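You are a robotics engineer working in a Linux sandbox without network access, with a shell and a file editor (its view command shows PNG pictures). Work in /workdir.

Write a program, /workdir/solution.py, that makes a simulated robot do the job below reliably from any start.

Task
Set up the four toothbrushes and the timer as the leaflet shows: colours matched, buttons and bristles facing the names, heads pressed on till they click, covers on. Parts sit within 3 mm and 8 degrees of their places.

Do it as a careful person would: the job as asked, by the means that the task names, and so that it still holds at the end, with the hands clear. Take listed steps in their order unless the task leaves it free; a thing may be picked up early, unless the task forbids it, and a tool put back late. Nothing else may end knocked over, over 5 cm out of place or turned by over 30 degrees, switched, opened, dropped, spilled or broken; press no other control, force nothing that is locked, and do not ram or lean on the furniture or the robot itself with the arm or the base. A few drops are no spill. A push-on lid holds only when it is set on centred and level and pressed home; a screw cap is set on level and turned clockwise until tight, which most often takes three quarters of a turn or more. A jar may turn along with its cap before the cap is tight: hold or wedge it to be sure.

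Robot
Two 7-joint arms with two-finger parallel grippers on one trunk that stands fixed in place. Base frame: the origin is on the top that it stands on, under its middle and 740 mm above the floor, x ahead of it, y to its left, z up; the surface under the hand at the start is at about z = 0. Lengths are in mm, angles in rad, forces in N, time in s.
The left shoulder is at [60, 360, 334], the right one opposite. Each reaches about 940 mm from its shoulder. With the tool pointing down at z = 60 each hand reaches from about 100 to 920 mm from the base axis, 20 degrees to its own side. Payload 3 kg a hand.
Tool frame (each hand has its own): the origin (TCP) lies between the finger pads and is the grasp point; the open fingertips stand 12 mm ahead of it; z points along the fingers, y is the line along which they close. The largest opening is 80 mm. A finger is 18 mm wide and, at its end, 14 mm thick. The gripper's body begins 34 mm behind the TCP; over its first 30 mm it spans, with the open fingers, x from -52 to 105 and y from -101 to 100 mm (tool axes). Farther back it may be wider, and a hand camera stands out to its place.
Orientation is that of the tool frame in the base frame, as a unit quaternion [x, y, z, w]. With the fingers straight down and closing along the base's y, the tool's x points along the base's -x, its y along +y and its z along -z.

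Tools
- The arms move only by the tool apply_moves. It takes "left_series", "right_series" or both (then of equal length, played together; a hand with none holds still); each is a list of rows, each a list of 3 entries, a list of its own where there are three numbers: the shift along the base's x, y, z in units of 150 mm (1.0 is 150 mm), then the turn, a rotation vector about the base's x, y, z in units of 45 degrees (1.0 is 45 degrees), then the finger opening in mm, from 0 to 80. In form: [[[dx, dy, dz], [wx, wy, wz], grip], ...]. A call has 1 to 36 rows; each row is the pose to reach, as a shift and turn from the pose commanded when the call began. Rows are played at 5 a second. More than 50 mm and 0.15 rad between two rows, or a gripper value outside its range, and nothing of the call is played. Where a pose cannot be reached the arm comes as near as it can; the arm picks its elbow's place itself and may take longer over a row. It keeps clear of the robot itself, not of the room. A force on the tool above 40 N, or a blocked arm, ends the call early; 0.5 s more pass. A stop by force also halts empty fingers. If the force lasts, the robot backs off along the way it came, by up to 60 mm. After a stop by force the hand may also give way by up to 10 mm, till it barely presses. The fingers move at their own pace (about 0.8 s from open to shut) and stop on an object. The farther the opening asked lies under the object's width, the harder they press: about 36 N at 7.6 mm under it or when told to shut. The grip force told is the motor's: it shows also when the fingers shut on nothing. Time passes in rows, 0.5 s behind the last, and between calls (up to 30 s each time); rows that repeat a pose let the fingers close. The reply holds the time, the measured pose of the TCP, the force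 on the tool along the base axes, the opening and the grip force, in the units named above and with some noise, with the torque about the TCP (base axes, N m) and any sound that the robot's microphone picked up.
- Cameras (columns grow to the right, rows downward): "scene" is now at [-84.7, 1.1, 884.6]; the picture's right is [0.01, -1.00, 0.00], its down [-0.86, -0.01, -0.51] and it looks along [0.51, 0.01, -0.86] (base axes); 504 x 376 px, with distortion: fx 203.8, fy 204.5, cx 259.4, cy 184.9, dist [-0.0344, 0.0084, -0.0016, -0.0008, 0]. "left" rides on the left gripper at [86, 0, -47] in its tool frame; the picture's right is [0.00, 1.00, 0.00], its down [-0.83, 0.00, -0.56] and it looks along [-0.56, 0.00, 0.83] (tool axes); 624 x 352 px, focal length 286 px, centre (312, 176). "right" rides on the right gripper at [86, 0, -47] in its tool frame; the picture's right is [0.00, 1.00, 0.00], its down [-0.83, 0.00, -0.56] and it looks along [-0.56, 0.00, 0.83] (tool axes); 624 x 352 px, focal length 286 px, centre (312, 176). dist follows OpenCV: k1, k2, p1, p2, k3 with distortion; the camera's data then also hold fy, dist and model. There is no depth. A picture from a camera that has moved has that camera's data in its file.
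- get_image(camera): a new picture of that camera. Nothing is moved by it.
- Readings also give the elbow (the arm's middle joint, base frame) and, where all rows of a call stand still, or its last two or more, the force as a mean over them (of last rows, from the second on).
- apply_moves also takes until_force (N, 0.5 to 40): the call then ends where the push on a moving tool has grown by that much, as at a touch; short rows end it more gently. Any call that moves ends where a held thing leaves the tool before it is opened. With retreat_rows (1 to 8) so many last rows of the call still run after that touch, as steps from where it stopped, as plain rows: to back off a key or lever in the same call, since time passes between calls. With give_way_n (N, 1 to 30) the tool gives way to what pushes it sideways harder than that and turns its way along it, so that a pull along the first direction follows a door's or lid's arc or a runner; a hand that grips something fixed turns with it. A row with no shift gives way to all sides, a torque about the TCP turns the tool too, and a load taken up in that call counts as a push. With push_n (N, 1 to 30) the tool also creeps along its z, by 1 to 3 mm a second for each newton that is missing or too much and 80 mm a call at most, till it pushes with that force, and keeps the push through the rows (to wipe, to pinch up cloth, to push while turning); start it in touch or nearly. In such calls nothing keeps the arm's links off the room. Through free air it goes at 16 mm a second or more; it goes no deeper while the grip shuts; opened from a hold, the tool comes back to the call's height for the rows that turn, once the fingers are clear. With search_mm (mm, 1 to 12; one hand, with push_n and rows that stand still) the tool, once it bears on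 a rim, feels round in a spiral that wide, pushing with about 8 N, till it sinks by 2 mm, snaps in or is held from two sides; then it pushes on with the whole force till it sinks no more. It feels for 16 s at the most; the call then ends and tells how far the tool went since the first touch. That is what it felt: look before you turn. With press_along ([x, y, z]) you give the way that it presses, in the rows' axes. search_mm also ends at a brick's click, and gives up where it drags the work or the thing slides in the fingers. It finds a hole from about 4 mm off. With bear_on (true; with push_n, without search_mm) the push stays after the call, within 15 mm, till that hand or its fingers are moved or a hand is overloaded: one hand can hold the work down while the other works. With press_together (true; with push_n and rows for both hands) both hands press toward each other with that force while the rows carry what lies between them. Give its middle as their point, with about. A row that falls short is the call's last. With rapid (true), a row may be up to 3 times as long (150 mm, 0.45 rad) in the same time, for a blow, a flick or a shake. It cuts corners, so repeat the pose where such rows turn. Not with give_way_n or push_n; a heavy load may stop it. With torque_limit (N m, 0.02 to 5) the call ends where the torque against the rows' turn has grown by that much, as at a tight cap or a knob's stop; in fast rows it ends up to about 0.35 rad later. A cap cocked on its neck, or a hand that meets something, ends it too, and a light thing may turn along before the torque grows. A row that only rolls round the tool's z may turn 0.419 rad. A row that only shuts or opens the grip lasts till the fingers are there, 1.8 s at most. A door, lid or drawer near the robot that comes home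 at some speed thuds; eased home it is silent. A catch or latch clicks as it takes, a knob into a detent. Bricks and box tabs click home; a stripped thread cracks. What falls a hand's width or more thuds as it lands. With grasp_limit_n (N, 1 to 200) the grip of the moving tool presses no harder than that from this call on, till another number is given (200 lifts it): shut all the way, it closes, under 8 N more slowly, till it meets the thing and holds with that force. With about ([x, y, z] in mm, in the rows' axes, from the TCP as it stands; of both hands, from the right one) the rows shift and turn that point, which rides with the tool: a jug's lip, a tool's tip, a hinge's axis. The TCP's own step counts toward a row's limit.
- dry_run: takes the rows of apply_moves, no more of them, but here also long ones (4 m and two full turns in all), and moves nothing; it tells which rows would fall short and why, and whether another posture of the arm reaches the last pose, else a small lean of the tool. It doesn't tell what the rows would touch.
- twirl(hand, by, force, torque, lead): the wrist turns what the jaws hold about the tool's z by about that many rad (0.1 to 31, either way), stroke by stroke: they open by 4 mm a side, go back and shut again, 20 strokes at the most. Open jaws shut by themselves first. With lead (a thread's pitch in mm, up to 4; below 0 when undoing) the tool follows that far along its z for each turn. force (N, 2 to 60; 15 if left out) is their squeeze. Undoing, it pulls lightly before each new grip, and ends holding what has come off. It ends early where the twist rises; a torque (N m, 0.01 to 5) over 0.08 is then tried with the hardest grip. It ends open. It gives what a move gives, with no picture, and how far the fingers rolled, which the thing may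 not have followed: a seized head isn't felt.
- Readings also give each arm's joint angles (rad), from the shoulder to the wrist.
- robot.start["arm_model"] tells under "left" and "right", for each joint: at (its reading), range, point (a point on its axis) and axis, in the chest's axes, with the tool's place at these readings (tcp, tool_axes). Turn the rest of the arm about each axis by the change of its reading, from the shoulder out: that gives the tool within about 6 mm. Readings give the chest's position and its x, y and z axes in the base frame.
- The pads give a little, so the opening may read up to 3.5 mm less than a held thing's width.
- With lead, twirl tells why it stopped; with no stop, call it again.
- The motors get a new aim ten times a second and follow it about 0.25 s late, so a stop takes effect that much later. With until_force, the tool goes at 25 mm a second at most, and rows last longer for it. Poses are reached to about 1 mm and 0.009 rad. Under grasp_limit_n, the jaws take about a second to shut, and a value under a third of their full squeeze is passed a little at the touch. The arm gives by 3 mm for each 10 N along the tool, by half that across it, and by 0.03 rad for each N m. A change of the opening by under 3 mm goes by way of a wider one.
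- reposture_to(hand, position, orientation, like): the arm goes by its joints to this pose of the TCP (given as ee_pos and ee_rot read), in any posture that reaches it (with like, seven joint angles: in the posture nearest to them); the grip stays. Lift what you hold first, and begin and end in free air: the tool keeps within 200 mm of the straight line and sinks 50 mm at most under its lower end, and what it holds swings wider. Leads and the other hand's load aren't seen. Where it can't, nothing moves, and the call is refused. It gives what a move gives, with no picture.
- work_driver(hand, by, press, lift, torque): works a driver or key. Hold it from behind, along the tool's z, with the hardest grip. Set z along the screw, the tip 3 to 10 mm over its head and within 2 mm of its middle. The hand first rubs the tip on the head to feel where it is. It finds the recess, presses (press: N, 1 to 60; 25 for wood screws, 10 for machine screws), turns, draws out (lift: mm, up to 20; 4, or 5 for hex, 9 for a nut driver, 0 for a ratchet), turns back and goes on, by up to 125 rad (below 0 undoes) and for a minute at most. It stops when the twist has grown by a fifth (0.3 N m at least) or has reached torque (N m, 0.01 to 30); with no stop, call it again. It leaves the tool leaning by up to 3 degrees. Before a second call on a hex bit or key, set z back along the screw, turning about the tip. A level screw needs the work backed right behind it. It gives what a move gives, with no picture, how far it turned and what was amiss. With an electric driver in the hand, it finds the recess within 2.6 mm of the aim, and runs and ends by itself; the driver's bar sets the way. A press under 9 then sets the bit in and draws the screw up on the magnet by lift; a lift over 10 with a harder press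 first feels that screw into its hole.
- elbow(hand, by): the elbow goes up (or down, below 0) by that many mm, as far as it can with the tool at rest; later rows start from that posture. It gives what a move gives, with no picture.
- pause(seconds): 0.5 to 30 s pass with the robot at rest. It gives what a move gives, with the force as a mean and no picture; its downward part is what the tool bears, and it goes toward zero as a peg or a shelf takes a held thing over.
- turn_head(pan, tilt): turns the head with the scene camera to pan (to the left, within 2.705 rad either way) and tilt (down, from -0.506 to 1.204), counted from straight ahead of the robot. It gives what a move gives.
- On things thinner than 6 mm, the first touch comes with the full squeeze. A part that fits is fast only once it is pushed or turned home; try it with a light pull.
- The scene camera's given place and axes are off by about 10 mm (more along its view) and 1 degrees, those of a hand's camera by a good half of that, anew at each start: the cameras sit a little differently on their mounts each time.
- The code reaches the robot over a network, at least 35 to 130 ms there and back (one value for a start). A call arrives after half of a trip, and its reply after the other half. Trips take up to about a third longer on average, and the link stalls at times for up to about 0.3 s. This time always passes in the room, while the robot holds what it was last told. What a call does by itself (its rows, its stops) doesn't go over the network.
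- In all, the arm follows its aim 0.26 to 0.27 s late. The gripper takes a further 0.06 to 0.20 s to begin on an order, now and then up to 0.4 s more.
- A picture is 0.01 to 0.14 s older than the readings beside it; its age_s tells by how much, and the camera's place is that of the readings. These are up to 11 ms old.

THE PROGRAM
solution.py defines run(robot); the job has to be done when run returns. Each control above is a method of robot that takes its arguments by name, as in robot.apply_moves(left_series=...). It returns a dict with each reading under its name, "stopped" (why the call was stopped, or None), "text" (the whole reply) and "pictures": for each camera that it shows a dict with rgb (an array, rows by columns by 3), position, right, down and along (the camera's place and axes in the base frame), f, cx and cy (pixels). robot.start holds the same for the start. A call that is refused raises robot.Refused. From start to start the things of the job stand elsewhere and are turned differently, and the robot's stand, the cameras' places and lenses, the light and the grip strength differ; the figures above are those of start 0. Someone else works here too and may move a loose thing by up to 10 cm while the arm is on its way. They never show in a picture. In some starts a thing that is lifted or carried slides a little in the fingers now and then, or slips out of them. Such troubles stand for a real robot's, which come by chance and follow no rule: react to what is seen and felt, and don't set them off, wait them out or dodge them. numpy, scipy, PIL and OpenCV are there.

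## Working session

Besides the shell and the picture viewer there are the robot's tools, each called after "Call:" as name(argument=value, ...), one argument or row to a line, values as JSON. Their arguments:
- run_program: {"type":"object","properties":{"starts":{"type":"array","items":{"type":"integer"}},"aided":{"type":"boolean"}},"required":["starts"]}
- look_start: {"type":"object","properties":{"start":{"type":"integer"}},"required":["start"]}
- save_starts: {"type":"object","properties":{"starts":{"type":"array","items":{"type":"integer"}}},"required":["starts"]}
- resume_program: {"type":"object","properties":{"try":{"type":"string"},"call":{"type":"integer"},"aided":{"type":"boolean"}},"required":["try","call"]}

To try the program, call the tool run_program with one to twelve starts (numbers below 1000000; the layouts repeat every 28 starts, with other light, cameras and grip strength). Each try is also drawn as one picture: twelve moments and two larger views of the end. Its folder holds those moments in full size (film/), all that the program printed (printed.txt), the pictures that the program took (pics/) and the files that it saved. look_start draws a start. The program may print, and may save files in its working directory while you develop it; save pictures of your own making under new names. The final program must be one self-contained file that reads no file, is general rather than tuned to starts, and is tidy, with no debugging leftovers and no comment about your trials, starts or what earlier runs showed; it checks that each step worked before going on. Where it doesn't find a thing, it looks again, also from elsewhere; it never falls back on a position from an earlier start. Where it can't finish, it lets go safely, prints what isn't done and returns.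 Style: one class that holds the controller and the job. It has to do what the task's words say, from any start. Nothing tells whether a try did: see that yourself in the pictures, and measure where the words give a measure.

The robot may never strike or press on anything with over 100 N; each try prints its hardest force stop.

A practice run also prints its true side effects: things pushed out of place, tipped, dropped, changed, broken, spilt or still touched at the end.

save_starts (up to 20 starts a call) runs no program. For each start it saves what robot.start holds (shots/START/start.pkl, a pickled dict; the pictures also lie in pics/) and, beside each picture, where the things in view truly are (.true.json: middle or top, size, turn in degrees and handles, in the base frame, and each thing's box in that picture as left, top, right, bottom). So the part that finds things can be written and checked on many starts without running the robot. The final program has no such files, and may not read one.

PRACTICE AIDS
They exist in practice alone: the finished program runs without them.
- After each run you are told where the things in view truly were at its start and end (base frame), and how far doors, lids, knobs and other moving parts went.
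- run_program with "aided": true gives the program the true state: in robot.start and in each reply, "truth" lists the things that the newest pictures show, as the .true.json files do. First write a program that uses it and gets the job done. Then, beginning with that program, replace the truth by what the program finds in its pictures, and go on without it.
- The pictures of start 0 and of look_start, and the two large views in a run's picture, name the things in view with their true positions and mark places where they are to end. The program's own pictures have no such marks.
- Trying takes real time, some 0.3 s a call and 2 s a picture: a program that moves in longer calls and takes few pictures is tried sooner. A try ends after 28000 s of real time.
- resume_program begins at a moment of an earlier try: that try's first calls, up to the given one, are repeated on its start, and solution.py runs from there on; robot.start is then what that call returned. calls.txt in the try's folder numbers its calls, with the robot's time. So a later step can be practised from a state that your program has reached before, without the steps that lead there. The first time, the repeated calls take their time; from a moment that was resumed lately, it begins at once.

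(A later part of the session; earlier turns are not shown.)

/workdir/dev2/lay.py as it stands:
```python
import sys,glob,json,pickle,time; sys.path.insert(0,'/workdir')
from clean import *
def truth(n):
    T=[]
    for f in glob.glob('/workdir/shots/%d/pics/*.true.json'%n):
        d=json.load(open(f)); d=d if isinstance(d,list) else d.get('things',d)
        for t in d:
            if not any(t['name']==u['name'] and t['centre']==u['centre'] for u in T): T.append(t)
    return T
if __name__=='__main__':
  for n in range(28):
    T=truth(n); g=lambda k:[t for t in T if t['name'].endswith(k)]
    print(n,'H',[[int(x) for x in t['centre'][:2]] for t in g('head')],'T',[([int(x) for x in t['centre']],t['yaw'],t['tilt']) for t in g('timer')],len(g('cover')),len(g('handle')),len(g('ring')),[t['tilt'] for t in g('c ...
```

```bash
cd /workdir; cat src/d_vision.py
```

```text
    # ------------------------------------------------------------------------------------- seeing
    def new_view(self, picture):
        """A picture with what goes with it. Its camera's axes are finer than the tool's reading."""
        hand, tool, axes = self.hand, self.tool(), np.eye(4)
        axes[:3, :3] = Rotation.from_matrix(np.c_[picture["right"], picture["down"], picture["along"]]).as_matrix()
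        fine = move(*tool[:3, 3]) @ axes @ inv(MOUNT) @ move(*MOUNT[:3, 3])
        self.slants.append(rotation_vector(tool @ inv(fine)))
        image = picture["rgb"].astype("f4")
        logs = np.log(cv2.GaussianBlur(image, (0, 0), 0.7) + 8)
        relief = cv2.morphologyEx(logs[..., 2], cv2.MORPH_TOPHAT, np.ones((21, 21)))
        tone = np.dstack([logs[..., :2] - logs[..., 1:], relief])
        sample = tone[::6, ::6, :2].reshape(-1, 2)
        wood = sample[(abs(sample - WOOD) < 0.1).all(1)]
        if len(wood) > len(sample) / 4:
            self.casts[hand].append(np.median(wood, 0) - WOOD)
        tone[..., :2] -= np.median(self.casts[hand] or [0], 0)
        return Record(hand=hand, image=image, tone=tone, likeness={}, tool=fine, opening=self.opening(),
                      focal=float(picture["f"]), centre=np.array([picture["cx"], picture["cy"]], "f4") - 0.5)

    def snap(self):
        """Takes a picture with the hand at work, once it is at rest."""
        self.call("pause", seconds=0.5)
        picture = self.call("get_image", camera=self.hand)["pictures"][self.hand]
        view = self.new_view(picture)
        if self.load:
            self.load.pose = self.tool_in(view) @ inv(self.grasp.pose)
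        return view

    def look_at(self, point, azimuth, pitch, distance):
        """Looks at a point from as near the given direction as the arm can; gives one view or none."""
        obstacles, best = self.obstacles(self.hand, blanket=True), (np.inf, None)
        options = [((swing / 25) ** 2 + (dip / 12) ** 2 + (scale != 1), azimuth + swing, pitch + dip, distance * scale)
                   for swing, dip, scale in product(range(-180, 180, 20), (0, -12, 12, 24), (1, 1.2, 0.85, 1.5))]
        for cost, azimuth, pitch, distance in sorted(options):
            if cost < best[0] and pitch <= 92:
                camera = move(*point) @ turn(Z, azimuth * DEG) @ turn(Y, (pitch + 90) * DEG) @ turn(Z, 90 * DEG) @ move(z=-distance)
                effort, joints = self.reach(self.hand, camera @ inv(MOUNT), 80, obstacles, 10, bool(self.load))
                best = min(best, (cost + effort, joints), key=lambda option: option[0])
        if best[0] == np.inf:
            return []
        self.grip = self.grip if self.load else 80
        self.travel(best[1])
        return [self.snap()]

    def tool_in(self, view):
        tool = view.tool.copy()
        tool[:3, :3] = twist([0, 0, 0, *np.mean(self.slants, 0)])[:3, :3] @ tool[:3, :3]
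        return tool

    def camera(self, view):
        return self.tool_in(view) @ self.mounts[view.hand]

    @staticmethod
    def project(view, pose, points):
        """Pixels of points whose frame has the given pose in the camera."""
        points = transform(pose, points)
        return view.centre + view.focal * points[..., :2] / np.maximum(points[..., 2:], 5)

    def render(self, view, things):
        """Paints the fingers and the things from far to near: each pixel holds the number of a piece."""
        base = inv(self.camera(view))
        bodies = [(Record(pieces=finger_pieces(view.opening)), inv(self.mounts[view.hand]))]
        bodies += [(thing, base @ thing.pose) for thing in things if thing.pose is not None]
        shown = []
        for (thing, pose), piece in ((body, piece) for body in bodies for piece in body[0].pieces):
            points = piece.points[transform(pose, piece.points)[:, Z] > 8]
            if len(points):
                pixels = self.project(view, pose, points).astype("f4")
                hull = cv2.convexHull(pixels, returnPoints=False)[:, 0]
                shown.append(Record(thing=thing, colour=piece.colour, lines=piece.lines, points=points[hull],
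                                    pixels=pixels[hull], depth=norm(transform(pose, piece.centre))))
        shown.sort(key=lambda piece: (piece.colour != "grey", -piece.depth))
        canvas = np.zeros(view.image.shape[:2], "u1")
        for number, piece in enumerate(shown, 1):
            cv2.fillConvexPoly(canvas, np.rint(piece.pixels * 8).astype("i4"), number, shift=3)
        return canvas, shown

    def evidence(self, thing, poses, views, marks=None):
        """How well the pictures bear out each pose, up to about 1. What other things explain counts for nothing."""
        marks = marks or thing.marks
        places = [transform(np.asarray(poses), points).reshape(-1, 3).astype("f4") for _, _, points in marks]
        sums, counts = np.zeros((2, len(marks), len(poses)))
        for view in views:
            canvas = self.render(view, [other for other in self.things if other is not thing and other.kind != "tray"])[0]
            free = np.pad(cv2.dilate(canvas, np.ones((3, 3)))[1:-1, 1:-1] == 0, 1).ravel()
            height, width = canvas.shape
            for k, (colour, _, _) in enumerate(marks):
                if colour not in view.likeness:
                    view.likeness[colour] = likeness(colour, view.tone).ravel().astype("f2")
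                u, v = self.project(view, inv(self.camera(view)).astype("f4"), places[k]).T + 0.5
                index = (v.clip(0, height - 1).astype(int) * width + u.clip(0, width - 1).astype(int)).reshape(len(poses), -1)
                counts[k] += free[index].mean(1)
                sums[k] += (free[index] * view.likeness[colour][index]).mean(1, dtype="f4")
        return np.array([mark[1] for mark in marks]) @ (sums / (counts + 0.3))

    def best_of(self, thing, poses, views):
        scores = self.evidence(thing, poses, views)
        return poses[scores.argmax()], scores.max()

    def climb(self, thing, pose, views, spread):
        """Improves a pose by trying ever nearer ones; the spread is for shifts (mm) and turns (degrees)."""
        middle = np.vstack([mark[2] for mark in thing.marks]).mean(0, keepdims=True)
        for share in (1, 0.7, 0.4):
            centre = move(*transform(pose, middle)[0])
            changes = self.random.normal(size=(300, 6)) * per_radian(spread) * share
            changes[0] = 0
            scores = self.evidence(thing, centre @ twist(changes) @ inv(centre) @ pose, views)
            pose = centre @ twist(changes[scores.argsort()[-8:]].mean(0)) @ inv(centre) @ pose
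        return pose, scores.max()

    def sweep(self, thing, views, attitudes, area, step=5):
        """The best pose in an area (low and high corner) for a thing that rests in one of the attitudes."""
        colour, _, points = thing.marks[0]
        middles = transform(attitudes, points).mean(1)
        grid = np.mgrid[area[0][X]:area[1][X]:step, area[0][Y]:area[1][Y]:step, 0:1].reshape(3, -1).T
        spots = twist(np.c_[grid, 0 * grid])
        patch = circles(100 if thing.kind == "tray" else 3 if thing.kind == "head" else 7, middles[0, Z])
        hints = self.evidence(thing, spots, views, [(colour, 1, patch)])
        centred = np.array([move(*-middle[:2]) @ attitude for middle, attitude in zip(middles, attitudes)])
        return self.best_of(thing, (spots[hints.argsort()[-300:], None] @ centred).reshape(-1, 4, 4), views)

    def edges(self, thing, view, span):
        """Matches the thing's visible outline and lines with edges up to so many pixels away.

        A row holds a point, its edge's pixel, normal and quality, and then the quality all along the normal."""
        canvas, shown = self.render(view, self.things)
        pose, found = inv(self.camera(view)) @ thing.pose, [np.zeros((0, 9 + 4 * span))]
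        colours = np.array([None] + [piece.colour if piece.thing is thing else None for piece in shown])
        sunk = thing.kind in ("handle", "timer") and thing.pose[Z, Z] > 0.99
        for number, piece in enumerate(shown, 1):
            for curve in [piece.points, *piece.lines] if colours[number] and len(piece.points) > 2 else []:
                corners = self.project(view, pose, curve[:, :3])
                sides = np.roll(corners, -1, 0) - corners
                lengths = norm(sides, axis=1) + 1e-6
                along = np.arange(0.5, lengths.sum(), max(2, lengths.sum() / 150))
                k = np.searchsorted(lengths.cumsum()[:-1], along)
                share = ((along - lengths.cumsum()[k]) / lengths[k] + 1)[:, None]
                points = curve[k] * (1 - share) + np.roll(curve, -1, 0)[k] * share
                points, faces, normals = points[:, :3], points[:, 3:], sides[k][:, ::-1] / lengths[k, None] * (1, -1)
                pixels = self.project(view, pose, points)
                inner, outer = (canvas[tuple(np.rint(pixels + step * normals).clip(0, np.array(canvas.shape[::-1]) - 1)
                                             .astype(int).T[::-1])] for step in (-1.5, 2.5))
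                keep = ((pixels > 3) & (pixels < np.array(canvas.shape[::-1]) - 4)).all(1)
                keep &= transform(thing.pose, points)[:, Z] > (31 if sunk else -10)
                if faces.size:
                    rays = inv(pose)[:3, 3] - points
                    keep &= (inner == number) & (outer == number) & ((rays * faces).sum(1) > 0.15 * norm(rays, axis=1))
                else:
                    keep &= (inner == number) & (outer < number) & (colours[outer] != piece.colour)
                if keep.any():
                    edges = self.step_edges(view, pixels[keep], normals[keep], span, piece.colour, faces.size > 0)
                    found.append(np.c_[points[keep], edges])
        return np.vstack(found)

    @staticmethod
    def step_edges(view, pixels, normals, span, colour, crease):
        """Finds along each normal where the colour ends or, for a crease, where it has a step of any kind."""
        offsets = np.arange(-span - 2, span + 2.1, 0.5)
        lines = pixels[:, None] + offsets[:, None] * normals[:, None]

        def read(image, aside=0.0):
            places = (lines + aside * normals[:, None, ::-1] * (1, -1)).astype("f4")
            return cv2.remap(image, places, None, cv2.INTER_LINEAR, borderMode=cv2.BORDER_REPLICATE)

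        profile = (read(view.image, -0.8) + read(view.image) + read(view.image, 0.8)) / 3
        slope = norm(profile[:, 2:] - profile[:, :-2], axis=2)[:, 2:-2]
        before, here, after = slope[:, :-2], slope[:, 1:-1], slope[:, 2:]
        unlike = unlikeness(colour, read(view.tone))
        inside, outside = np.minimum(unlike[:, :-8], unlike[:, 1:-7]), unlike[:, 8:]
        quality = ((here > before) & (here >= after)) * here ** 2 / (here ** 2 + 60)
        if crease:
            quality /= 1 + (np.minimum(inside, outside) / 2.5) ** 2
        else:
            quality *= (0.6 + (outside - inside) / 4).clip(0, 1) / (1 + (inside / 2.5) ** 2)
        best = np.arange(len(pixels)), (quality * np.exp(-0.5 * (offsets[4:-4] / span) ** 2)).argmax(1)
        bend = np.minimum(before[best] - 2 * here[best] + after[best], -1e-3)
        offset = offsets[4:-4][best[1]] + (0.25 * (before[best] - after[best]) / bend).clip(-0.25, 0.25)
        return np.c_[pixels + offset[:, None] * normals, normals, quality[best], quality]

    def misses(self, view, pose, matches):
        """How many pixels the outline lies off its matched edges, for a pose in the camera."""
        return ((self.project(view, pose, matches[:, :3]) - matches[:, 3:5]) * matches[:, 5:7]).sum(1)

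    def fit(self, thing, views, spread, frame=None):
        """Refines a thing's pose on its edges and gives the share of them that the pictures bear out.

        The spread tells how far it may shift (mm) and turn (degrees) in a frame, by default at its foot.
        A wide search by trial comes first, then least squares on the nearest edges."""
        frame = move(*thing.pose[:3, 3]) if frame is None else frame
        scale, relative, change = per_radian(spread), inv(frame) @ thing.pose, np.zeros(6)
        cameras = [inv(self.camera(view)) @ frame for view in views]
        for span in (24, 3, 2):
            matches = [self.edges(thing, view, span) for view in views]
            quality, profiles = np.split(np.vstack(matches)[:, 7:], [1], 1)

            def misses(trial):
                pose = twist(trial * scale) @ relative
                return np.concatenate([self.misses(view, camera @ pose, found)
                                       for view, camera, found in zip(views, cameras, matches)])

            slopes = np.stack([misses(change + step) - misses(change) for step in np.eye(6) / 100], 1) * 100
            if span > 3:
                change = self.best_change(profiles, slopes)
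            for tolerance in (1.5, 1, 0.7) if span <= 3 else ():
                error = misses(change)
                weighted = slopes.T * quality[:, 0] / (1 + (error / tolerance) ** 2)
                change -= np.linalg.solve(weighted @ slopes + np.eye(6), weighted @ error + change)
            thing.pose = frame @ twist(change * scale) @ relative
        return (quality[:, 0] / (1 + misses(change) ** 4)).sum() / (len(quality) + 5)

    def best_change(self, profiles, slopes):
        """The change of a pose, in units of its spread, that lays the most points on edges."""
        every = 1 + len(slopes) // 400
        profiles, slopes, change = profiles[::every], slopes[::every], np.zeros(6)
        steps = np.arange(profiles.shape[1]) / 2
        for share, blur in ((1.3, 1.5), (0.5, 1.2), (0.2, 0.8)):
            smooth = (profiles @ np.exp(-0.5 * ((steps[:, None] - steps) / blur) ** 2)).clip(0, 1)
            trials = change + self.random.normal(size=(1500, 6)) * share * slopes.any(0)
            trials[0] = change
            index = (trials @ slopes.T * 2 + len(steps) / 2).clip(0, len(steps) - 1).astype(int)
            scores = smooth[np.arange(len(slopes)), index].sum(1) / (len(slopes) + 5) - 0.004 * (trials ** 2).sum(1)
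            change = trials[scores.argmax()]
        return change

    def calibrate(self, views):
        """Finds how each camera really sits on its hand, together with the stand's pose, from the name labels."""
        stand, mounts, change = self.stand.pose, dict(self.mounts), np.zeros(15)
        scale = np.r_[20, 20, 0.2, np.tile([4, 4, 7, 0.01, 0.01, 0.01], 2)]

        def apply(trial):
            trial = trial * scale
            self.stand.pose = stand @ move(*trial[:2]) @ turn(Z, trial[2])
            self.mounts = {hand: mounts[hand] @ twist(six) for hand, six in zip(HANDS, trial[3:].reshape(2, 6))}

        for span in (12, 8, 4, 2, 2):
            matches = [(view, self.tool_in(view), found[found[:, 7] > 0.3]) for view in views
                       for found in [self.edges(self.stand, view, span)]]

            def misses(trial):
                apply(trial)
                return np.concatenate([self.misses(view, inv(tool @ self.mounts[view.hand]) @ self.stand.pose, found)
                                       for view, tool, found in matches] + [trial * 0.5])

            change = least_squares(misses, change, loss="soft_l1", f_scale=0.15 * span, max_nfev=12).x
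            error = misses(change)
        return np.median(abs(error))

    def face(self, handle, views):
        """Turns a handle's pose about its axis until the white panel with the button is where it is seen."""
        around = yaws(1)
        points = transform(around, np.array([(0, -PANEL_RADIUS, z) for z in (44, 49, 60, 65, 70, 91, 96)], float))
        votes = np.zeros(len(around))
        for view in views:
            pose = inv(self.camera(view)) @ handle.pose
            toward = inv(pose)[:3, 3] - points
            facing = (toward * points)[..., :2].sum(2) / norm(toward, axis=2) / PANEL_RADIUS
            pixels = self.project(view, pose, points).astype("f4")
            canvas, shown = self.render(view, self.things)
            own = [number for number, piece in enumerate(shown, 1) if piece.thing is handle]
            weight = np.isin(cv2.remap(canvas, pixels, None, cv2.INTER_NEAREST), own) * (facing - 0.25).clip(0)
            tone = cv2.remap(view.tone, pixels, None, cv2.INTER_LINEAR)
            colour, white = (unlikeness(name, tone) * COLOURS[name][2] for name in (handle.colour, "white"))
            votes += (weight * ((colour - white) / 0.05).clip(-1, 1)).sum(1) * (200 / norm(pose[:3, 3])) ** 2
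        scores = sum(np.roll(votes, shift) for shift in range(-PANEL_ANGLE, PANEL_ANGLE + 1))
        scores -= 0.1 * (180 - abs(np.arange(360) - 180)).clip(0, 50)
        handle.pose = handle.pose @ around[scores.argmax()]
```

```bash
cd /workdir; cat src/e_job.py
```

```text
    # ------------------------------------------------------------------------------------ finding
    def survey(self):
        """Looks the table over, with both hands unless one holds a part, and after a trouble from other places."""
        views = []
        for hand in [self.hand] if self.load else sorted(HANDS, key=lambda hand: hand != self.hand):
            self.use(hand)
            for look in SURVEY:
                x, y, azimuth, pitch, distance = look + self.random.uniform(-1, 1, 5) * (40, 40, 25, 5, 20) * (self.troubles > 0)
                views += self.look_at((x, y * SIDE[hand], 0), azimuth * SIDE[hand], pitch, distance)
        return views

    def look_at_stand(self, height=30):
        return [view for along, azimuth, pitch, distance in STAND_LOOKS for view in
                self.look_at((self.stand.pose @ move(along, -25, height))[:3, 3], azimuth * SIDE[self.hand], pitch, distance)]

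    def table(self):
        return (60, self.walls[1].pose[Y, 3]), (self.walls[2].pose[X, 3], self.walls[0].pose[Y, 3])

    def floor_at(self, point):
        """The height of the tray, stand or table under a point."""
        for thing, half_x, half_y, height in [(self.stand, 145, 50, 30)] + [(tray, 120, 100, 4) for tray in self.trays]:
            if (abs(transform(inv(thing.pose), point[None])[0, :2]) < (half_x, half_y)).all():
                return height
        return 0

    def find_stand(self, views):
        pose, _ = self.sweep(self.stand, views, yaws(4), ((60, -450), (600, 450)), 7)
        pose, score = self.climb(self.stand, pose, views, (4, 4, 0, 0, 0, 2))
        if score < 0.35:
            raise RuntimeError("the stand was not found")
        self.stand.pose = pose

    def find_room(self, views):
        """Finds the leaflet and the foot of each wall."""
        pose, _ = self.best_of(self.leaflet, [move(x, y) @ turn(Z, (angle - 90) * DEG) for x, y, angle in
                                              product(range(380, 620, 7), range(-200, 201, 20), range(-15, 16, 3))], views)
        pose, score = self.climb(self.leaflet, pose, views, (4, 8, 0, 0, 0, 1))
        self.leaflet.pose = pose if score > 0.4 else None
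        for wall, angle, offsets, nearest in zip(self.walls, (0, 180, -90), ([390], [-390], [-400, 400]), (480, 480, 640)):
            pose, score = self.best_of(wall, [turn(Z, angle * DEG) @ move(offset, distance) for offset in offsets
                                              for distance in range(nearest, 850, 5)], views)
            wall.pose = pose if score > 0.3 else wall.pose

    def find_trays(self, views):
        for tray, side, fixtures in zip(self.trays, (1, -1), (HANDLE_TRAY, HEAD_TRAY)):
            area = (150, min(50 * side, 600 * side)), (600, max(50 * side, 600 * side))
            pose, _ = self.sweep(tray, views, turn(Z, -np.pi) @ yaws(6, 180), area, 8)
            tray.pose, score = self.climb(tray, pose, views, (4, 4, 0, 0, 0, 2))
            if score < 0.4:
                raise RuntimeError("a tray was not found")
            self.fit(tray, views, (8, 8, 0, 0, 0, 4))
            tray.bulk[5:] = [(move(x, y), radius, radius, 0, height, radius) for x, y, radius, height in fixtures]

    def find_part(self, part, views):
        """Finds a part standing or lying anywhere on the table; rings and heads first on their pegs and pins."""
        if part.kind in ("ring", "head"):
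            row = self.trays[0].pose @ move(0, -45, 10) if part.kind == "ring" else self.trays[1].pose @ move(z=4)
            pose, score = self.best_of(part, [row @ move(x + a, b) for x in ROW
                                              for a, b in product((-3, 0, 3), repeat=2)], views)
            if score > 0.25:
                part.pose = pose
                return
        choices = [move(z=3)[None]]
        if part.kind != "ring":
            choices.append(move(z=15 if part.kind in ("timer", "handle") else 9) @ yaws(12) @ turn(X, np.pi / 2))
        found = []
        for attitudes in choices:
            pose, _ = self.sweep(part, views, attitudes, self.table())
            found.append(self.climb(part, pose, views, (2, 2, 0, 0, 0, 0) if len(attitudes) == 1 else (3, 3, 3, 4, 4, 4)))
            if found[0][1] > 0.6:
                break
        pose, score = max(found, key=lambda option: option[1] + 0.05 * option[0][Z, Z])
        if score > 0.42:
            part.pose = pose
            if pose[Z, Z] > 0.99 and pose[Z, 3] < 5:
                pose[Z, 3] = self.floor_at(pose[:3, 3])

    def find_parts(self, views):
        missing = [part for part in self.parts if part.pose is None]
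        for part in missing:
            self.find_part(part, views)
            if part.pose is not None and part.pose[Z, Z] > 0.99:
                self.refine(part, views)
        for part in missing:
            if part.pose is not None and part.pose[Z, Z] <= 0.99 and not self.inspect(part):
                part.pose = None

    def refine(self, part, views, free=False):
        """Measures a part's pose closely and tells whether the pictures bear it out.

        Its height and slant are kept unless they are set free."""
        before, rule, found = part.pose, KINDS[part.kind], []
        upright, flat_sided = before[Z, Z] > 0.99, part.kind in ("cover", "head")
        if part.kind == "handle":
            self.face(part, views)
        for pose in part.pose @ yaws(30 if flat_sided and not part.seat and (upright or free) else 360, rule.period):
            part.pose, middle = pose, pose @ move(z=rule.length / 2)
            if free:
                support = self.fit(part, views, (3, 3, 3, 4, 4, 10 * flat_sided), middle)
            else:
                support = self.fit(part, views, (3, 3, 0, 0, 0, 10 * flat_sided if upright else 4), move(*middle[:3, 3]))
            found.append((support, part.pose))
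        support, part.pose = max(found, key=lambda option: option[0])
        if part.kind == "handle":
            self.face(part, views)
        part.pose = min(part.pose @ yaws(rule.period), key=lambda pose: apart(pose, before)[1])
        return support > 0.3

    def inspect(self, part):
        """Looks at a part from close by and from three sides; tells whether it is there."""
        middle, lying = (part.pose @ move(z=KINDS[part.kind].length / 2))[:3, 3], part.pose[Z, Z] <= 0.99
        self.use(HANDS[int(middle[Y] < 0)])
        views = [view for azimuth in (-80, 0, 80) for view in self.look_at(middle, azimuth, 62, 240)]
        if lying:
            part.pose, _ = self.climb(part, part.pose, views, (3, 3, 3, 4, 4, 4))
        return self.refine(part, views, lying)

    def start_up(self):
        """Parks the arms, finds everything and calibrates the hand cameras on the stand."""
        for hand in HANDS:
            if abs(self.joints(hand) - PARKED).max() > 0.3:
                self.hand = hand
                self.back_off()
                self.use(None)
        views = self.survey()
        self.find_stand(views)
        self.find_room(views)
        close = self.look_at_stand()
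        self.use(HANDS[self.hand == "left"])
        close += self.look_at_stand()
        if self.calibrate(views + close) > 0.3:
            self.mounts = {hand: MOUNT for hand in HANDS}
            raise RuntimeError("the cameras could not be calibrated")
        self.find_room(views)
        self.find_trays(views)
        self.find_parts(views)

    def take_stock(self):
        """Looks everything over again and finds what is no longer where it was."""
        self.back_off()
        views, before = self.survey(), self.stand.pose
        if self.evidence(self.stand, [before], views)[0] < 0.6:
            self.find_stand(views)
        self.fit(self.stand, views, (3, 3, 0, 0, 0, 1.5))
        if apart(self.stand.pose, before)[0] < 1.5 and apart(self.stand.pose, before)[1] < 0.7:
            self.stand.pose = before
        for part in self.parts:
            if part.seat:
                part.pose = self.stand.pose @ inv(before) @ part.pose
        if not self.load:
            self.find_trays(views)
            for part in self.parts:
                if not part.seat and part.pose is not None and self.evidence(part, [part.pose], views)[0] < 0.3:
                    part.pose = None
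            self.find_parts(views)

    # ----------------------------------------------------------------------------------- deciding
    def seated(self, kind, name):
        return next((part for part in self.parts if part.kind == kind and part.seat == name), None)

    def loose(self, kind):
        return [part for part in self.parts if part.kind == kind and not part.seat and part.pose is not None]

    def steps(self):
        """What is not done yet, in the leaflet's order."""
        order = [("timer", "purple")] + list(product(("handle", "ring", "head", "cover"), LABELS))
        return [step for step in order if not self.seated(*step)]

    def seats(self, kind, name):
        """The poses in which a part of this kind sits rightly at a name's place."""
        rule = KINDS[kind]
        pose = self.stand.pose @ move(HOLES[name], 10.5, rule.height)
        if rule.base != "stand":
            base = self.seated(rule.base, name).pose
            pose[:2, 3] = (base @ move(0, rule.offset))[:2, 3]
        return pose @ yaws(rule.period)

    def free_spots(self, near, radius):
        """Places on the bare table with room around them and well off the stand, the nearest first."""
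        spots = np.mgrid[230:560:30, -480:481:30, 15:16].reshape(3, -1).T
        room = np.sort(distances(spots, self.obstacles(self.hand)), 1)[:, 1]
        room = np.minimum(room, distances(spots, np.array(prisms_of(self.stand, self.stand.pose)))[:, 0] - 25)
        spots = [spot for spot, gap in zip(spots, room) if gap > radius and self.floor_at(spot) == 0]
        return [move(*spot[:2]) for spot in sorted(spots, key=lambda spot: norm(spot[:2] - near[:2]))]

    def plan_direct(self, part, name):
        """Plans a part's move to its seat with one grasp."""
        holds = [(hand, grasp) for hand, grasp in self.holds(part) if grasp.cost < 12 and grasp.failures < 2]
        return self.plan(part, None if self.load else part.pose, self.seats(part.kind, name), holds, name)

    def plan_aside(self, part, name=None):
        """Plans to stand a part on a free spot; given a name, so that a second grasp gets it to that seat.

        A lying part that cannot be stood up from where it is, is laid on a free spot first."""
        pose, seats = None if self.load else part.pose, self.seats(part.kind, name) if name else []
        takers = [hold for hold in self.holds(part) if self.load or self.stance(part, pose, *hold).cost < np.inf]
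        putters = [(hand, grasp) for hand, grasp in product(HANDS, grasps_of(part.kind)) if takers and grasp.cost < 12
                   and any(self.stance(part, seat, hand, grasp).cost < np.inf for seat in seats)]
        if not takers or name and not putters:
            return None
        near, half = (part.pose + self.stand.pose)[:3, 3] / 2, KINDS[part.kind].length / 2
        options = [spot @ yaws(30) for spot in self.free_spots(near, 45)[::2]]
        if part.pose[Z, Z] < 0.9:
            lying = move(z=13) @ turn(X, np.pi / 2) @ turn(Z, np.arctan2(*part.pose[Z, :2])) @ move(z=-half)
            options += [[spot @ yaw @ lying] for spot in self.free_spots(near, half + 20)[::3] for yaw in yaws(45)]
        for targets in options:
            plan = self.plan(part, pose, targets, takers)
            if plan and (not name or self.plan(part, plan.target, seats, putters)):
                return plan
        return None

    def choose(self, kind, name):
        """Plans the next move for a step. A cover that the finished brushes would shut in is got out early."""
        brushes = prism(self.stand.pose @ move(0, 9), 124, 13, 0, 218)
        for cover in self.loose("cover") if not self.load and kind != "cover" else []:
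            if all(self.stance(cover, cover.pose, *hold).cost > 25 for hold in self.holds(cover, [brushes])):
                plan = self.plan_aside(cover)
                if plan and plan.taking.cost < 20:
                    return plan
        parts = [self.load] if self.load else [part for part in self.loose(kind) if part.colour in (name, "white", "aqua")]
        if self.load and self.load.kind != kind:
            name = None
        for planner in (self.plan_direct, self.plan_aside) if name else [self.plan_aside]:
            plans = [plan for part in parts for plan in [planner(part, name)] if plan]
            if plans:
                return min(plans, key=lambda plan: plan.cost)
        raise RuntimeError(f"the {kind} cannot be reached" if parts else f"the {kind} was not found")

    # ------------------------------------------------------------------------------------ working
    def pick(self, plan):
        """Takes a part from where it is seen to be; gives False if that calls for a new plan."""
        part, views = plan.part, []
        self.use(plan.hand)
        self.grip = plan.grasp.opening
        self.failed.append((plan.hand, part.pose @ plan.grasp.pose))
        self.travel(plan.taking.back.joints)
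        self.set_grip(plan.grasp.opening)
        for distance, leeway in ((45, 8), (30, 4)):
            expected = part.pose
            views.append(self.snap())
            if not self.refine(part, views):
                part.pose = None
                raise RuntimeError(f"the {part.kind} is not where it was seen")
            shift, angle = apart(part.pose, expected)
            if shift > leeway or angle > 8:
                self.failed.pop()
                return False
            tool = part.pose @ plan.grasp.pose
            self.settle(tool @ move(z=-distance), distance / 45)
        if not self.glide(tool, 8, until_force=5) and apart(self.tool(), tool)[0] > 3:
            raise RuntimeError(f"the fingers met something on the way to the {part.kind}")
        self.settle(tool, 0.4)
        self.set_grip(0)
        if abs(self.opening() - plan.grasp.width) > 2:
            raise RuntimeError(f"the fingers did not close well on the {part.kind}")
        self.failed.pop()
        pose = inv(part.pose) @ self.tool_in(self.snap())
        self.load, self.grasp = part, Record(**{**vars(plan.grasp), "pose": pose @ move(y=inv(pose)[Y, 3])})
        self.glide(move(z=plan.taking.above.hover) @ self.tool(), 15)
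        return True

    def measure_hold(self, view):
        """Sees how the part sits between the fingers, and takes that over where it has slid or turned."""
        part, tool = self.load, self.tool_in(view)
        expected = part.pose
        frame = tool @ turn(Y, np.arctan2(*self.grasp.pose[Z, [X, Z]]))
        support = self.fit(part, [view], (0.3, 0.2, 2, 0.3, 1.5, 0), frame)
        if support < 0.3 or apart(part.pose, expected)[0] < 1.2:
            part.pose = expected
        if part.kind == "handle":
            self.face(part, [view])
        self.grasp.pose = inv(part.pose) @ tool

    def aim(self, plan):
        """Looks at the held part and at what is to take it, and gives the part's target anew."""
        view, rule = self.snap(), KINDS[self.load.kind]
        self.measure_hold(view)
        if not plan.name:
            return plan.target
        base = self.stand if rule.base == "stand" else self.seated(rule.base, plan.name)
        before = base.pose
        if self.fit(base, [view], (0.3, 0.3, 0, 0, 0, 0.05)) < 0.15:
            base.pose = before
            if not self.grasp.failures:
                raise RuntimeError(f"the {base.kind} is not where it was seen")
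        return min(self.seats(self.load.kind, plan.name), key=lambda pose: apart(pose, plan.target)[1])

    def insert(self, target, rule):
        """Slides the held part home and tells whether it felt so. Caught on the rim, it is tried a little aside."""
        self.clicked = False
        for radius, angle in [(0, 0)] + list(product((1, 2), np.arange(6) * np.pi / 3)):
            tool = move(radius * np.cos(angle), radius * np.sin(angle)) @ target @ self.grasp.pose
            if self.glide(move(z=rule.depth + 4) @ tool, 4, until_force=4):
                self.settle(move(z=rule.depth + 4) @ tool)
            self.glide(move(z=-6) @ tool, 2, until_force=min(rule.force, 9))
            if self.tool()[Z, 3] - tool[Z, 3] < rule.depth - 4.5:
                break
            self.glide(move(z=4) @ self.tool())
        else:
            raise RuntimeError(f"the {self.load.kind} does not go in")
        if self.load.kind != "head":
            return abs(self.tool()[Z, 3] - tool[Z, 3]) < 4
        for _ in range(2):
            if not self.clicked:
                self.glide(move(z=-12) @ tool, 2, until_force=rule.force - 8)
        return self.clicked

    def verify(self, part, views):
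        """Sees whether a part is where it was put. One that sits badly counts as loose again, except a
        head: its handle would come along with it."""
        target = part.pose
        if not self.refine(part, views):
            part.pose = target
            if not self.inspect(part):
                part.pose = part.seat = None
                raise RuntimeError(f"the {part.kind} did not stay where it was put")
        if part.seat and part.kind != "head":
            shift, angle = min((apart(part.pose, seat) for seat in self.seats(part.kind, part.seat)), key=lambda error: error[1])
            if shift > 2.5 or angle > 4.5 and KINDS[part.kind].period > 15:
                part.seat = None

    def put(self, plan):
        """Carries the held part to its target, sets it down or home and sees that it sits rightly."""
        part = self.load
        self.travel(plan.putting.above.joints)
        self.settle(move(z=38) @ self.aim(plan) @ self.grasp.pose, 1)
        target = self.aim(plan)
        if plan.name:
            home = self.insert(target, KINDS[part.kind])
        else:
            home = not self.glide(move(z=-8) @ target @ self.grasp.pose, 2, until_force=3)
        self.load, part.pose, part.seat = None, target, plan.name
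        self.set_grip(self.grasp.opening)
        tool, views = self.tool(), []
        for distance in (40, plan.putting.back.hover):
            self.glide(tool @ move(z=-distance), 15)
            views.append(self.snap())
        self.verify(part, views)
        if not home and part.kind != "head":
            part.seat = None

    def back_off(self):
        """Gets the hand up and clear after a failed step."""
        if self.load:
            self.grasp.failures += 1
        elif self.hand and self.grip < 80:
            self.set_grip(min(80, max(self.grip, self.opening() + 11)))
        if self.hand and self.tool()[Z, 3] < 260:
            self.glide(move(z=HOVERS[1]) @ self.tool(), 15, until_force=15)

    def advance(self):
        """Does the next thing; gives False when there is none. The handles are looked over before the
        rings go on, and the timer and the covers at the end."""
        kind, name = (self.steps() or [(None, None)])[0]
        due = {"ring": ("handle",), None: ("timer", "cover")}.get(kind)
        if due and due not in self.reviewed:
            self.reviewed.add(due)
            views = self.look_at_stand(70 if kind else 140)
            for part in self.parts:
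                if part.kind in due:
                    self.verify(part, views)
        elif kind:
            plan = self.choose(kind, name)
            if self.load or self.pick(plan):
                self.put(plan)
        else:
            return False
        return True

    def finish(self):
        """Stands a part that is still held on the table, and takes the hands away."""
        if self.load or self.steps():
            self.back_off()
        plan = self.load and self.plan_aside(self.load)
        if plan:
            self.put(plan)
        elif self.load:
            self.glide(move(z=-self.tool()[Z, 3]) @ self.tool(), 5, until_force=3)
            self.load = None
            self.back_off()
        self.use(None)

    def run(self):
        looking, failures = self.start_up, (RuntimeError, self.robot.Refused)
        for _ in range(70):
            try:
                if looking:
                    looking()
                looking = None
                if not self.advance():
                    break
            except failures as trouble:
                print("Trouble:", trouble)
                looking, self.troubles = looking or self.take_stock, self.troubles + 1
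                if self.troubles > 7:
                    break
        try:
            self.finish()
        except failures as trouble:
            print("Trouble:", trouble)
        for kind, name in self.steps():
            print(f"Not done: the {kind} at the {'middle' if kind == 'timer' else name} place")


def run(robot):
    Station(robot).run()
```

```bash
cd /workdir; cat dev2/hooks.py sm lg pl dev2/plans.py dev2/replay.py dev2/calls.py; ls dev2 runs
```

```text
# ---- development hooks
import pickle as _pickle, time as _time, traceback as _tb
np.set_printoptions(suppress=True, precision=1, linewidth=200)
_LOG = []; _REC = []; _TRUTH = {}
def _log(*a): _LOG.append(' '.join(str(x) for x in a))
def _six(p): return 'None' if p is None else '[%s]' % ' '.join('%.1f' % x for x in np.r_[p[:3, 3], rotation_vector(p) / DEG])
def _nm(t): return t.kind + ':' + str(t.colour)
def _wrap(name, after=None, before=None):
    f = getattr(Station, name)
    def g(self, *a, **k):
        ctx = before(self, *a, **k) if before else None
        try: r = f(self, *a, **k)
        except RuntimeError as e:
            if name in ('advance', 'start_up', 'take_stock', 'finish'): _log('!!', name, e)
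            raise
        except Exception as e:
            if name == 'call': _log('  refused', a, str(e)[:80], k.get('like') and np.round(k['like'], 2).tolist())
            raise
        if after: after(self, r, ctx, *a, **k)
        return r
    setattr(Station, name, g)
def _call(self, r, ctx, name, **k):
    self.n = getattr(self, 'n', 0) + 1
    _REC.append((name, k, _slim(r)))
    if name == 'get_image': self.pic = getattr(self, 'pic', 0) + 1
    if r.get('stopped') or r.get('heard'): _log('  #%d' % self.n, name, 'stopped', str(r.get('stopped'))[:90], 'heard', r.get('heard'), 'z', r.get(self.hand + '_ee_pos'), 'F', r.get(self.hand + '_wrist_force'), 'open', r.get(self.hand + '_opening'))
    if r.get('truth'): self.truth = r['truth']
def _slim(r): return {k: ({c: {a: b for a, b in p.items() if a != 'rgb'} for c, p in v.items()} if k == 'pictures' and v else v) for k, v in r.items()}
def _true(self, t):
    if t.pose is None or t.kind not in KINDS or not getattr(self, 'truth', None): return ''
    c = (t.pose @ move(0, -2 * (t.kind == 'head'), KINDS[t.kind].length / 2))[:3, 3]
    e = [x for x in self.truth if x['name'].endswith(t.kind) and 'centre' in x]
    if not e: return ''
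    e = min(e, key=lambda x: norm(c - x['centre']))
    return 'TRUE d%s yaw %s' % (c - e['centre'], e.get('yaw')) + (' tilt %s' % e['tilt'] if e.get('tilt') else '')
_wrap('call', _call)
_fit = Station.fit
def _f(self, thing, *a, **k):
    p = thing.pose; r = _fit(self, thing, *a, **k); self.fits = getattr(self, 'fits', [])[-20:] + [(r, p, thing.pose)]; return r
Station.fit = _f
def _best(self, n0): return max(self.fits[-n0:], key=lambda x: x[0])[0]
def _rb(self, part, views, free=0): self.fits = []; return part.pose
_wrap('refine', lambda s, r, c, part, views, free=0: _log('  #%d p%d refine' % (s.n, s.pic), _nm(part), r, 'sup %.2f' % max(x[0] for x in s.fits), _six(part.pose), 'moved %.1f' % apart(c, part.pose)[0], _true(s, part)), _rb)
_wrap('measure_hold', lambda s, r, c, v: _log('  #%d p%d hold' % (s.n, s.pic), 'sup %.2f' % s.fits[-1][0], 'fit', _six(inv(s.fits[-1][1]) @ s.fits[-1][2]), 'used %.1f %.0f' % apart(s.fits[-1][1], s.load.pose), 'open', s.opening(), _true(s, s.load)))
_wrap('aim', lambda s, r, c, plan: _log('  aim sup %.2f' % s.fits[-1][0], 'moved', (s.fits[-1][2] - s.fits[-1][1])[:2, 3].round(2), _six(r)))
_wrap('choose', lambda s, r, c, *a: _log('  plan', (r.hand, r.name, round(r.cost, 1), _six(r.grasp.pose @ DOWN)), r.part.kind, '%.1fs' % (_time.time() - c)), lambda *a: _time.time())
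_wrap('advance', None, lambda s: _log('STEP', *(s.steps() or [('end', 'end')])[0], '#%d t=%.0f' % (s.n, s.state['t'])))
for _m in ('start_up', 'take_stock', 'finish'): _wrap(_m)
_wrap('insert', lambda s, r, c, target, rule: _log('  insert', r, 'calls', s.n - c, 'click', s.clicked, 'err', _six(inv(target) @ s.tool() @ inv(s.grasp.pose))), lambda s, *a: s.n)
_wrap('calibrate', lambda s, r, c, v: _log('cal', r, _six(s.stand.pose), *[_six(inv(MOUNT) @ m) for m in s.mounts.values()]))
_wrap('find_part', lambda s, r, c, part, v: _log('  find', _nm(part), _six(part.pose), part.pose is not None and '%.2f' % s.evidence(part, [part.pose], v)[0]))
_wrap('route', lambda s, r, c, a, b, cl: _time.time() - c > 3 and _log('  route', len(r), '%.1fs' % (_time.time() - c)), lambda *a: _time.time())
_wrap('travel', lambda s, r, c, goal: abs(s.joints(s.hand) - goal).max() > .5 and _log('  #%d posture off' % s.n, (s.joints(s.hand) - goal).round(2)))
_run = run
def run(robot):
    t = _time.time()
    try: _run(robot)
    except Exception: _log(_tb.format_exc()); print(_tb.format_exc()[-120:])
    finally:
        open('log.txt', 'w').write('\n'.join(_LOG) + '\n'); _pickle.dump((_slim(robot.start), _REC), open('rec.pkl', 'wb')); print('real', round(_time.time() - t))
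#!/usr/bin/env python3
"""sm run : one line per step"""
import sys,re,glob
for run in sorted(sum([glob.glob('/workdir/runs/'+a) for a in sys.argv[1:]],[])):
    print('==',run.split('/')[-1]); row=None
    for l in open(run+'/log.txt'):
        w=l.split()
        if not w: continue
        if w[0]=='STEP':
            if row: print(row)
            row='%s %s %s'%(w[1],w[2][0],w[3])
        elif row is None: continue
        elif w[0]=='plan': row+=' P'+(re.sub(r"np.float64|[(')]|,|\[.*\]",'',' '.join(w[1:-1])).replace('left','L').replace('right','R').replace(' ','')[:12])
        elif 'refine' in w[2:3] and w[1]!='p18':
            m=re.search(r'TRUE d\[(.*?)\] yaw (\S+)',l); row+=' r%s'%w[6][1:]
            if m:
                d=max(abs(float(x)) for x in m[1].split())
                if d>1.3: row+='(%.0f)'%d
        elif 'hold' in w[2:3]:
            m=re.search(r'TRUE d\[(.*?)\]',l); u=re.search(r'used (\S+) (\S+)',l); row+=' h%s'%w[4][1:]+('u'+u[1] if float(u[1]) else '')
            if m:
                d=max(abs(float(x)) for x in m[1].split())
                if d>1.3: row+='(%.0f)'%d
        elif w[0]=='aim': row+=' a'+w[2][1:]
        elif w[0]=='insert': row+=' I%s%s%s z%s'%(w[3],w[1][0],'c'*(w[5]=='True'),w[9])
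        elif w[0]=='!!': row+=' !!'+' '.join(w[2:])
        elif w[0]=='find': row+=' F'+w[1][:2]
    print(row[:400] if row else None)
#!/bin/bash
# lg run from to : short log
sed -n "${2:-1},${3:-\$}p" /workdir/runs/$1/log.txt | sed 's/apply_moves stopped stopped in row/row/; s/the force on the tool changed by as much as was asked; the *//; s/ heard None//; s/np.float64//; s/ (\(left\|right\) hand)://; s/-\?0\.0\b/0/g' | grep -v 'posture off' | cut -c1-${W:-170}
#!/bin/bash
cd /workdir/dev2; a=(); b=(); k=0; for n in "$@"; do if ((k++%2)); then a+=($n); else b+=($n); fi; done
timeout 570 python3 plans.py "${a[@]}" > /tmp/p0.txt 2>&1 & timeout 570 python3 plans.py "${b[@]}" > /tmp/p1.txt 2>&1; wait; cat /tmp/p1.txt /tmp/p0.txt | grep -v '^ *[0-9]*s$' | cut -c1-260
from lay import *
from replay import why,six
from collections import Counter
def build(n):
    T=truth(n); g=lambda k:[t for t in T if t['name'].endswith(k)]
    s=Station(Record(start={h+'_joint angles':READY for h in HANDS})); s.hand='left'
    P=lambda t,L:move(*t['centre'])@turn(Z,t['yaw']*DEG)@turn(X,t['tilt']*DEG)@move(z=-L/2)
    s.stand.pose=P(g('stand')[0],30)
    H=sorted(g('head'),key=lambda t:-t['centre'][1]); s.trays[1].pose=P(H[0],88)@move(84)
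    hs=g('handle'); s.trays[0].pose=move(*np.mean([t['centre'][:2] for t in hs],0))@turn(Z,hs[0]['yaw']*DEG)@move(0,-45)
    for tray,fx in zip(s.trays,(HANDLE_TRAY,HEAD_TRAY)): tray.bulk[5:]=[(move(x,y),r,r,0,h,r) for x,y,r,h in fx]
    K=lambda k:[p for p in s.parts if p.kind==k]
    for p in K('handle'): p.pose=P(g(p.colour+' toothbrush handle')[0],148)
    for p,x in zip(K('ring'),ROW): p.pose=s.trays[0].pose@move(x,-45,10)
    for p,x in zip(K('head'),ROW): p.pose=s.trays[1].pose@move(x,0,4)
    for p,t in zip(K('cover'),g('cover')): p.pose=P(t,30)
    if g('timer'): s.parts[0].pose=P(g('timer')[0],94)
    if n==1: s.parts[0].pose=move(261.5,-324,21)@turn(Z,-25*DEG)@turn(Y,97*DEG)@move(z=-47)@turn(Z,.1)
    W=pickle.load(open('/workdir/dev2/walls.pkl','rb'))[n]; L=W[0][1,3]
    s.walls[0].pose=move(y=L); s.walls[1].pose=move(y=L-1290)@turn(Z,np.pi); s.walls[2].pose=move(690)@turn(Z,-np.pi/2); s.leaflet.pose=W[3]
    return s
if __name__=='__main__':
  for n in map(int,sys.argv[1:]):
    s=build(n); out=[]; t0=time.time()
    for kind,name in s.steps():
        for k in range(5):
            parts=[p for p in s.loose(kind) if p.colour in(name,'white','aqua')]
            if not parts: break
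            try: plan=s.choose(kind,name); part=plan.part
            except RuntimeError:
                part=parts[0]
                out.append('\n  FAIL %s %s %s'%(kind,name,six(part.pose)[:3].round())+' / '.join(','.join('%s:%d'%x for x in Counter(why(s,part,pose,h,g) for g in grasps_of(kind) if (pose@g.pose)[Z,Z]<-.6).most_common(4)) for pose in (part.pose,s.seats(kind,name)[0]) for h in HANDS)+'\n'); part.pose,part.seat=s.seats(kind,name)[0],name; break
            s.hand=plan.hand; part.pose,part.seat=plan.target,plan.name; out+=[part.kind[:2]+('%s%.0f'%(plan.hand[0],plan.cost))+('' if plan.name else '>')]*int(plan.cost>14 or not plan.name)
            if plan.name: break
    if out: print(n,' '.join(out),'%.0fs'%(time.time()-t0),flush=True)
"""Replays a recorded try offline; keeps every view and the things' poses at that time."""
import sys,glob,pickle,os,copy,time; sys.path.insert(0,'/workdir')
import numpy as np
from PIL import Image, ImageDraw
import clean as M
from clean import *
np.set_printoptions(suppress=True,precision=2,linewidth=170)
def six(p): return np.r_[p[:3,3],rotation_vector(p)/DEG]
def pics(run): return [f for f in sorted(glob.glob(run+'/pics/*.png'),key=lambda f:int(os.path.basename(f).split('_')[0])) if 'scene' not in f and '/000_' not in f]
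def load(run):
    """A Station with all views of the run (s.views[p], p as in the log), calibrated."""
    run=run if '/' in run else glob.glob('/workdir/runs/'+run)[0]
    start,rec=pickle.load(open(run+'/rec.pkl','rb'))[:2]; s=Station(Record(start=start)); s.views=[None]; fs=pics(run); s.rec=rec
    for n,(name,k,r) in enumerate(rec,1):
        s.state.update(r)
        if name=='get_image':
            s.hand=k['camera']; f=fs[len(s.views)-1]
            s.views.append(Lazy(s,f,r['pictures'][s.hand],dict(s.state),s.hand,n,r.get('truth')))
    for v in s.views[1:19]: v.get()
    line=[l for l in open(run+'/log.txt') if l.startswith('cal')][0]; P=[np.array(x.split(']')[0].split(),float) for x in line.split('[')[1:]]
    f='/tmp/cal_'+os.path.basename(run)
    if os.path.exists(f): s.mounts,s.stand.pose=pickle.load(open(f,'rb'))
    else:
        s.stand.pose=twist(per_radian(P[0])); s.mounts={h:MOUNT@twist(per_radian(p)) for h,p in zip(HANDS,P[1:])}; s.calibrate([v.get() for v in s.views[1:19]]); pickle.dump((s.mounts,s.stand.pose),open(f,'wb'))
    s.log=open(run+'/log.txt').read().splitlines()
    return s
class Lazy:
    def __init__(z,s,f,pic,state,hand,n,truth): z.__dict__.update(locals()); z.v=None
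    def get(z):
        if z.v is None:
            z.s.state,z.s.hand=z.state,z.hand; z.v=z.s.new_view(dict(z.pic,rgb=np.array(Image.open(z.f).convert('RGB'))))
        return z.v
def overlay(s,view,things,c=None,half=60,sc=4,edges=None,lines=True):
    cv,sh=s.render(view,things)
    if c is None: c=s.project(view,inv(s.camera(view))@things[-1].pose,np.array([[0,0,KINDS[things[-1].kind].length/2]]))[0]
    x0,y0=int(c[0])-half,int(c[1])-half
    im=Image.fromarray(view.image.astype('u1')).crop((x0,y0,x0+2*half,y0+2*half)).resize((int(2*half*sc),)*2,Image.BICUBIC); dr=ImageDraw.Draw(im)
    for p in sh if lines else []:
        q=(p.pixels-[x0,y0]+.5)*sc
        if abs(q).max()<1e4: dr.line([tuple(a) for a in np.r_[q,q[:1]]],fill=(255,255,0))
    for e in edges if edges is not None else []:
        q=(e[3:5]-[x0,y0]+.5)*sc
        if e[7]>.1: dr.ellipse([*(q-1),*(q+1)],fill=(255,0,0) if e[7]>.4 else (0,0,255))
    return im.rotate(180)
def sheet(ims,cols,f='/tmp/a.png'):
    w=max(i.width for i in ims);h=max(i.height for i in ims); o=Image.new('RGB',(w*cols,h*((len(ims)+cols-1)//cols)))
    for k,i in enumerate(ims): o.paste(i,(w*(k%cols),h*(k//cols)))
    o.save(f)
if __name__=='__main__':
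    run=glob.glob('/workdir/runs/'+sys.argv[1])[0]; fs=pics(run); sc=float(sys.argv[2]); box=eval(os.environ.get('BOX','(0,0,624,352)'))
    ims=[Image.open(fs[int(p)-1]).rotate(180).crop(box) for p in sys.argv[4:]]; ims=[i.resize((int(i.width*sc),int(i.height*sc)),Image.BICUBIC) for i in ims]
    for i,p in zip(ims,sys.argv[4:]): ImageDraw.Draw(i).text((3,3),p,fill=(255,255,0))
    sheet(ims,int(sys.argv[3]))
def setup(run):
    s=load(run); f='/tmp/set_'+run
    if os.path.exists(f):
        for t,(p,b) in zip(s.things,pickle.load(open(f,'rb'))): t.pose,t.bulk=p,b
    else:
        v=[x.get() for x in s.views[1:11]]; s.find_room(v); s.find_trays(v); s.inspect=lambda p:True; s.find_parts(v); pickle.dump([(t.pose,t.bulk) for t in s.things],open(f,'wb'))
    return s
def why(s,part,pose,hand,g):
    rooms=s.obstacles(hand,leave_out=part); ob=np.vstack([rooms,*prisms_of(part,pose)]); names=['foot','mast','cam','base','base','col','col']+['table','shelf']+['should']+['idle']*4
    for t in s.things:
        if t.pose is not None and t is not part and t is not s.load: names+=[t.kind]*len(t.bulk)
    names+=['self']*9; tool=pose@g.pose
    for k,goal in enumerate((tool, tool @ move(z=-65), move(z=65) @ tool)):
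        c,j=s.reach(hand,goal,g.opening,ob)
        if j is None: return 'noik%d'%k
        if c==np.inf: return '%s%d'%(names[s.gaps(hand,j,g.opening,ob).argmin()],k)
    return 'ok'
import sys,pickle,glob,numpy as np; sys.path.insert(0,'/workdir')
from clean import *
np.set_printoptions(suppress=True,precision=2,linewidth=200)
st,rec=pickle.load(open('/workdir/runs/'+sys.argv[1]+'/rec.pkl','rb'))
for n in range(int(sys.argv[2]),int(sys.argv[3])+1):
    name,k,r=rec[n-1]
    if name in('pause','get_image'): continue
    h=k.get('hand') or [x for x in HANDS if x+'_series' in k][0]
    rows=k.get(h+'_series')
    extra=[l for l in r['text'].split('\n') if not l.startswith(('t:','left_','right_','chest','head ','truth'))]
    print(n,name[:5],h[0],rows and (np.array(rows[-1][0])*150).round(1),r[h+'_ee_pos'],np.array(r[h+'_joint angles']),'F%.0f'%norm(r[h+'_wrist_force']),' '.join(extra)[:int(sys.argv[4]) if len(sys.argv)>4 else 130])
dev2:
calls.py
col.py
col2.py
data.py
fake.py
hooks.py
lay.py
plans.py
replay.py
s0.py
shape.py
survey0.py
t1.py
t2.py
t3.py
t4.py
vt.py
walls.pkl
walls.py

runs:
002_start1
004_start0
005_start0
006_start0
007_start0
008_start0
009_start0
010_start0
011_start0
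012_start0
013_start1
013_start22
014_start1
014_start12
014_start16
014_start19
014_start23
014_start26
014_start3
014_start58
014_start6
014_start9
015_start0
016_start0
016_start1
016_start3
016_start6
017_start0
017_start1
017_start3
017_start6
018_start3
019_start3
020_start0
020_start1
020_start12
020_start14
020_start18
020_start19
020_start22
020_start3
```

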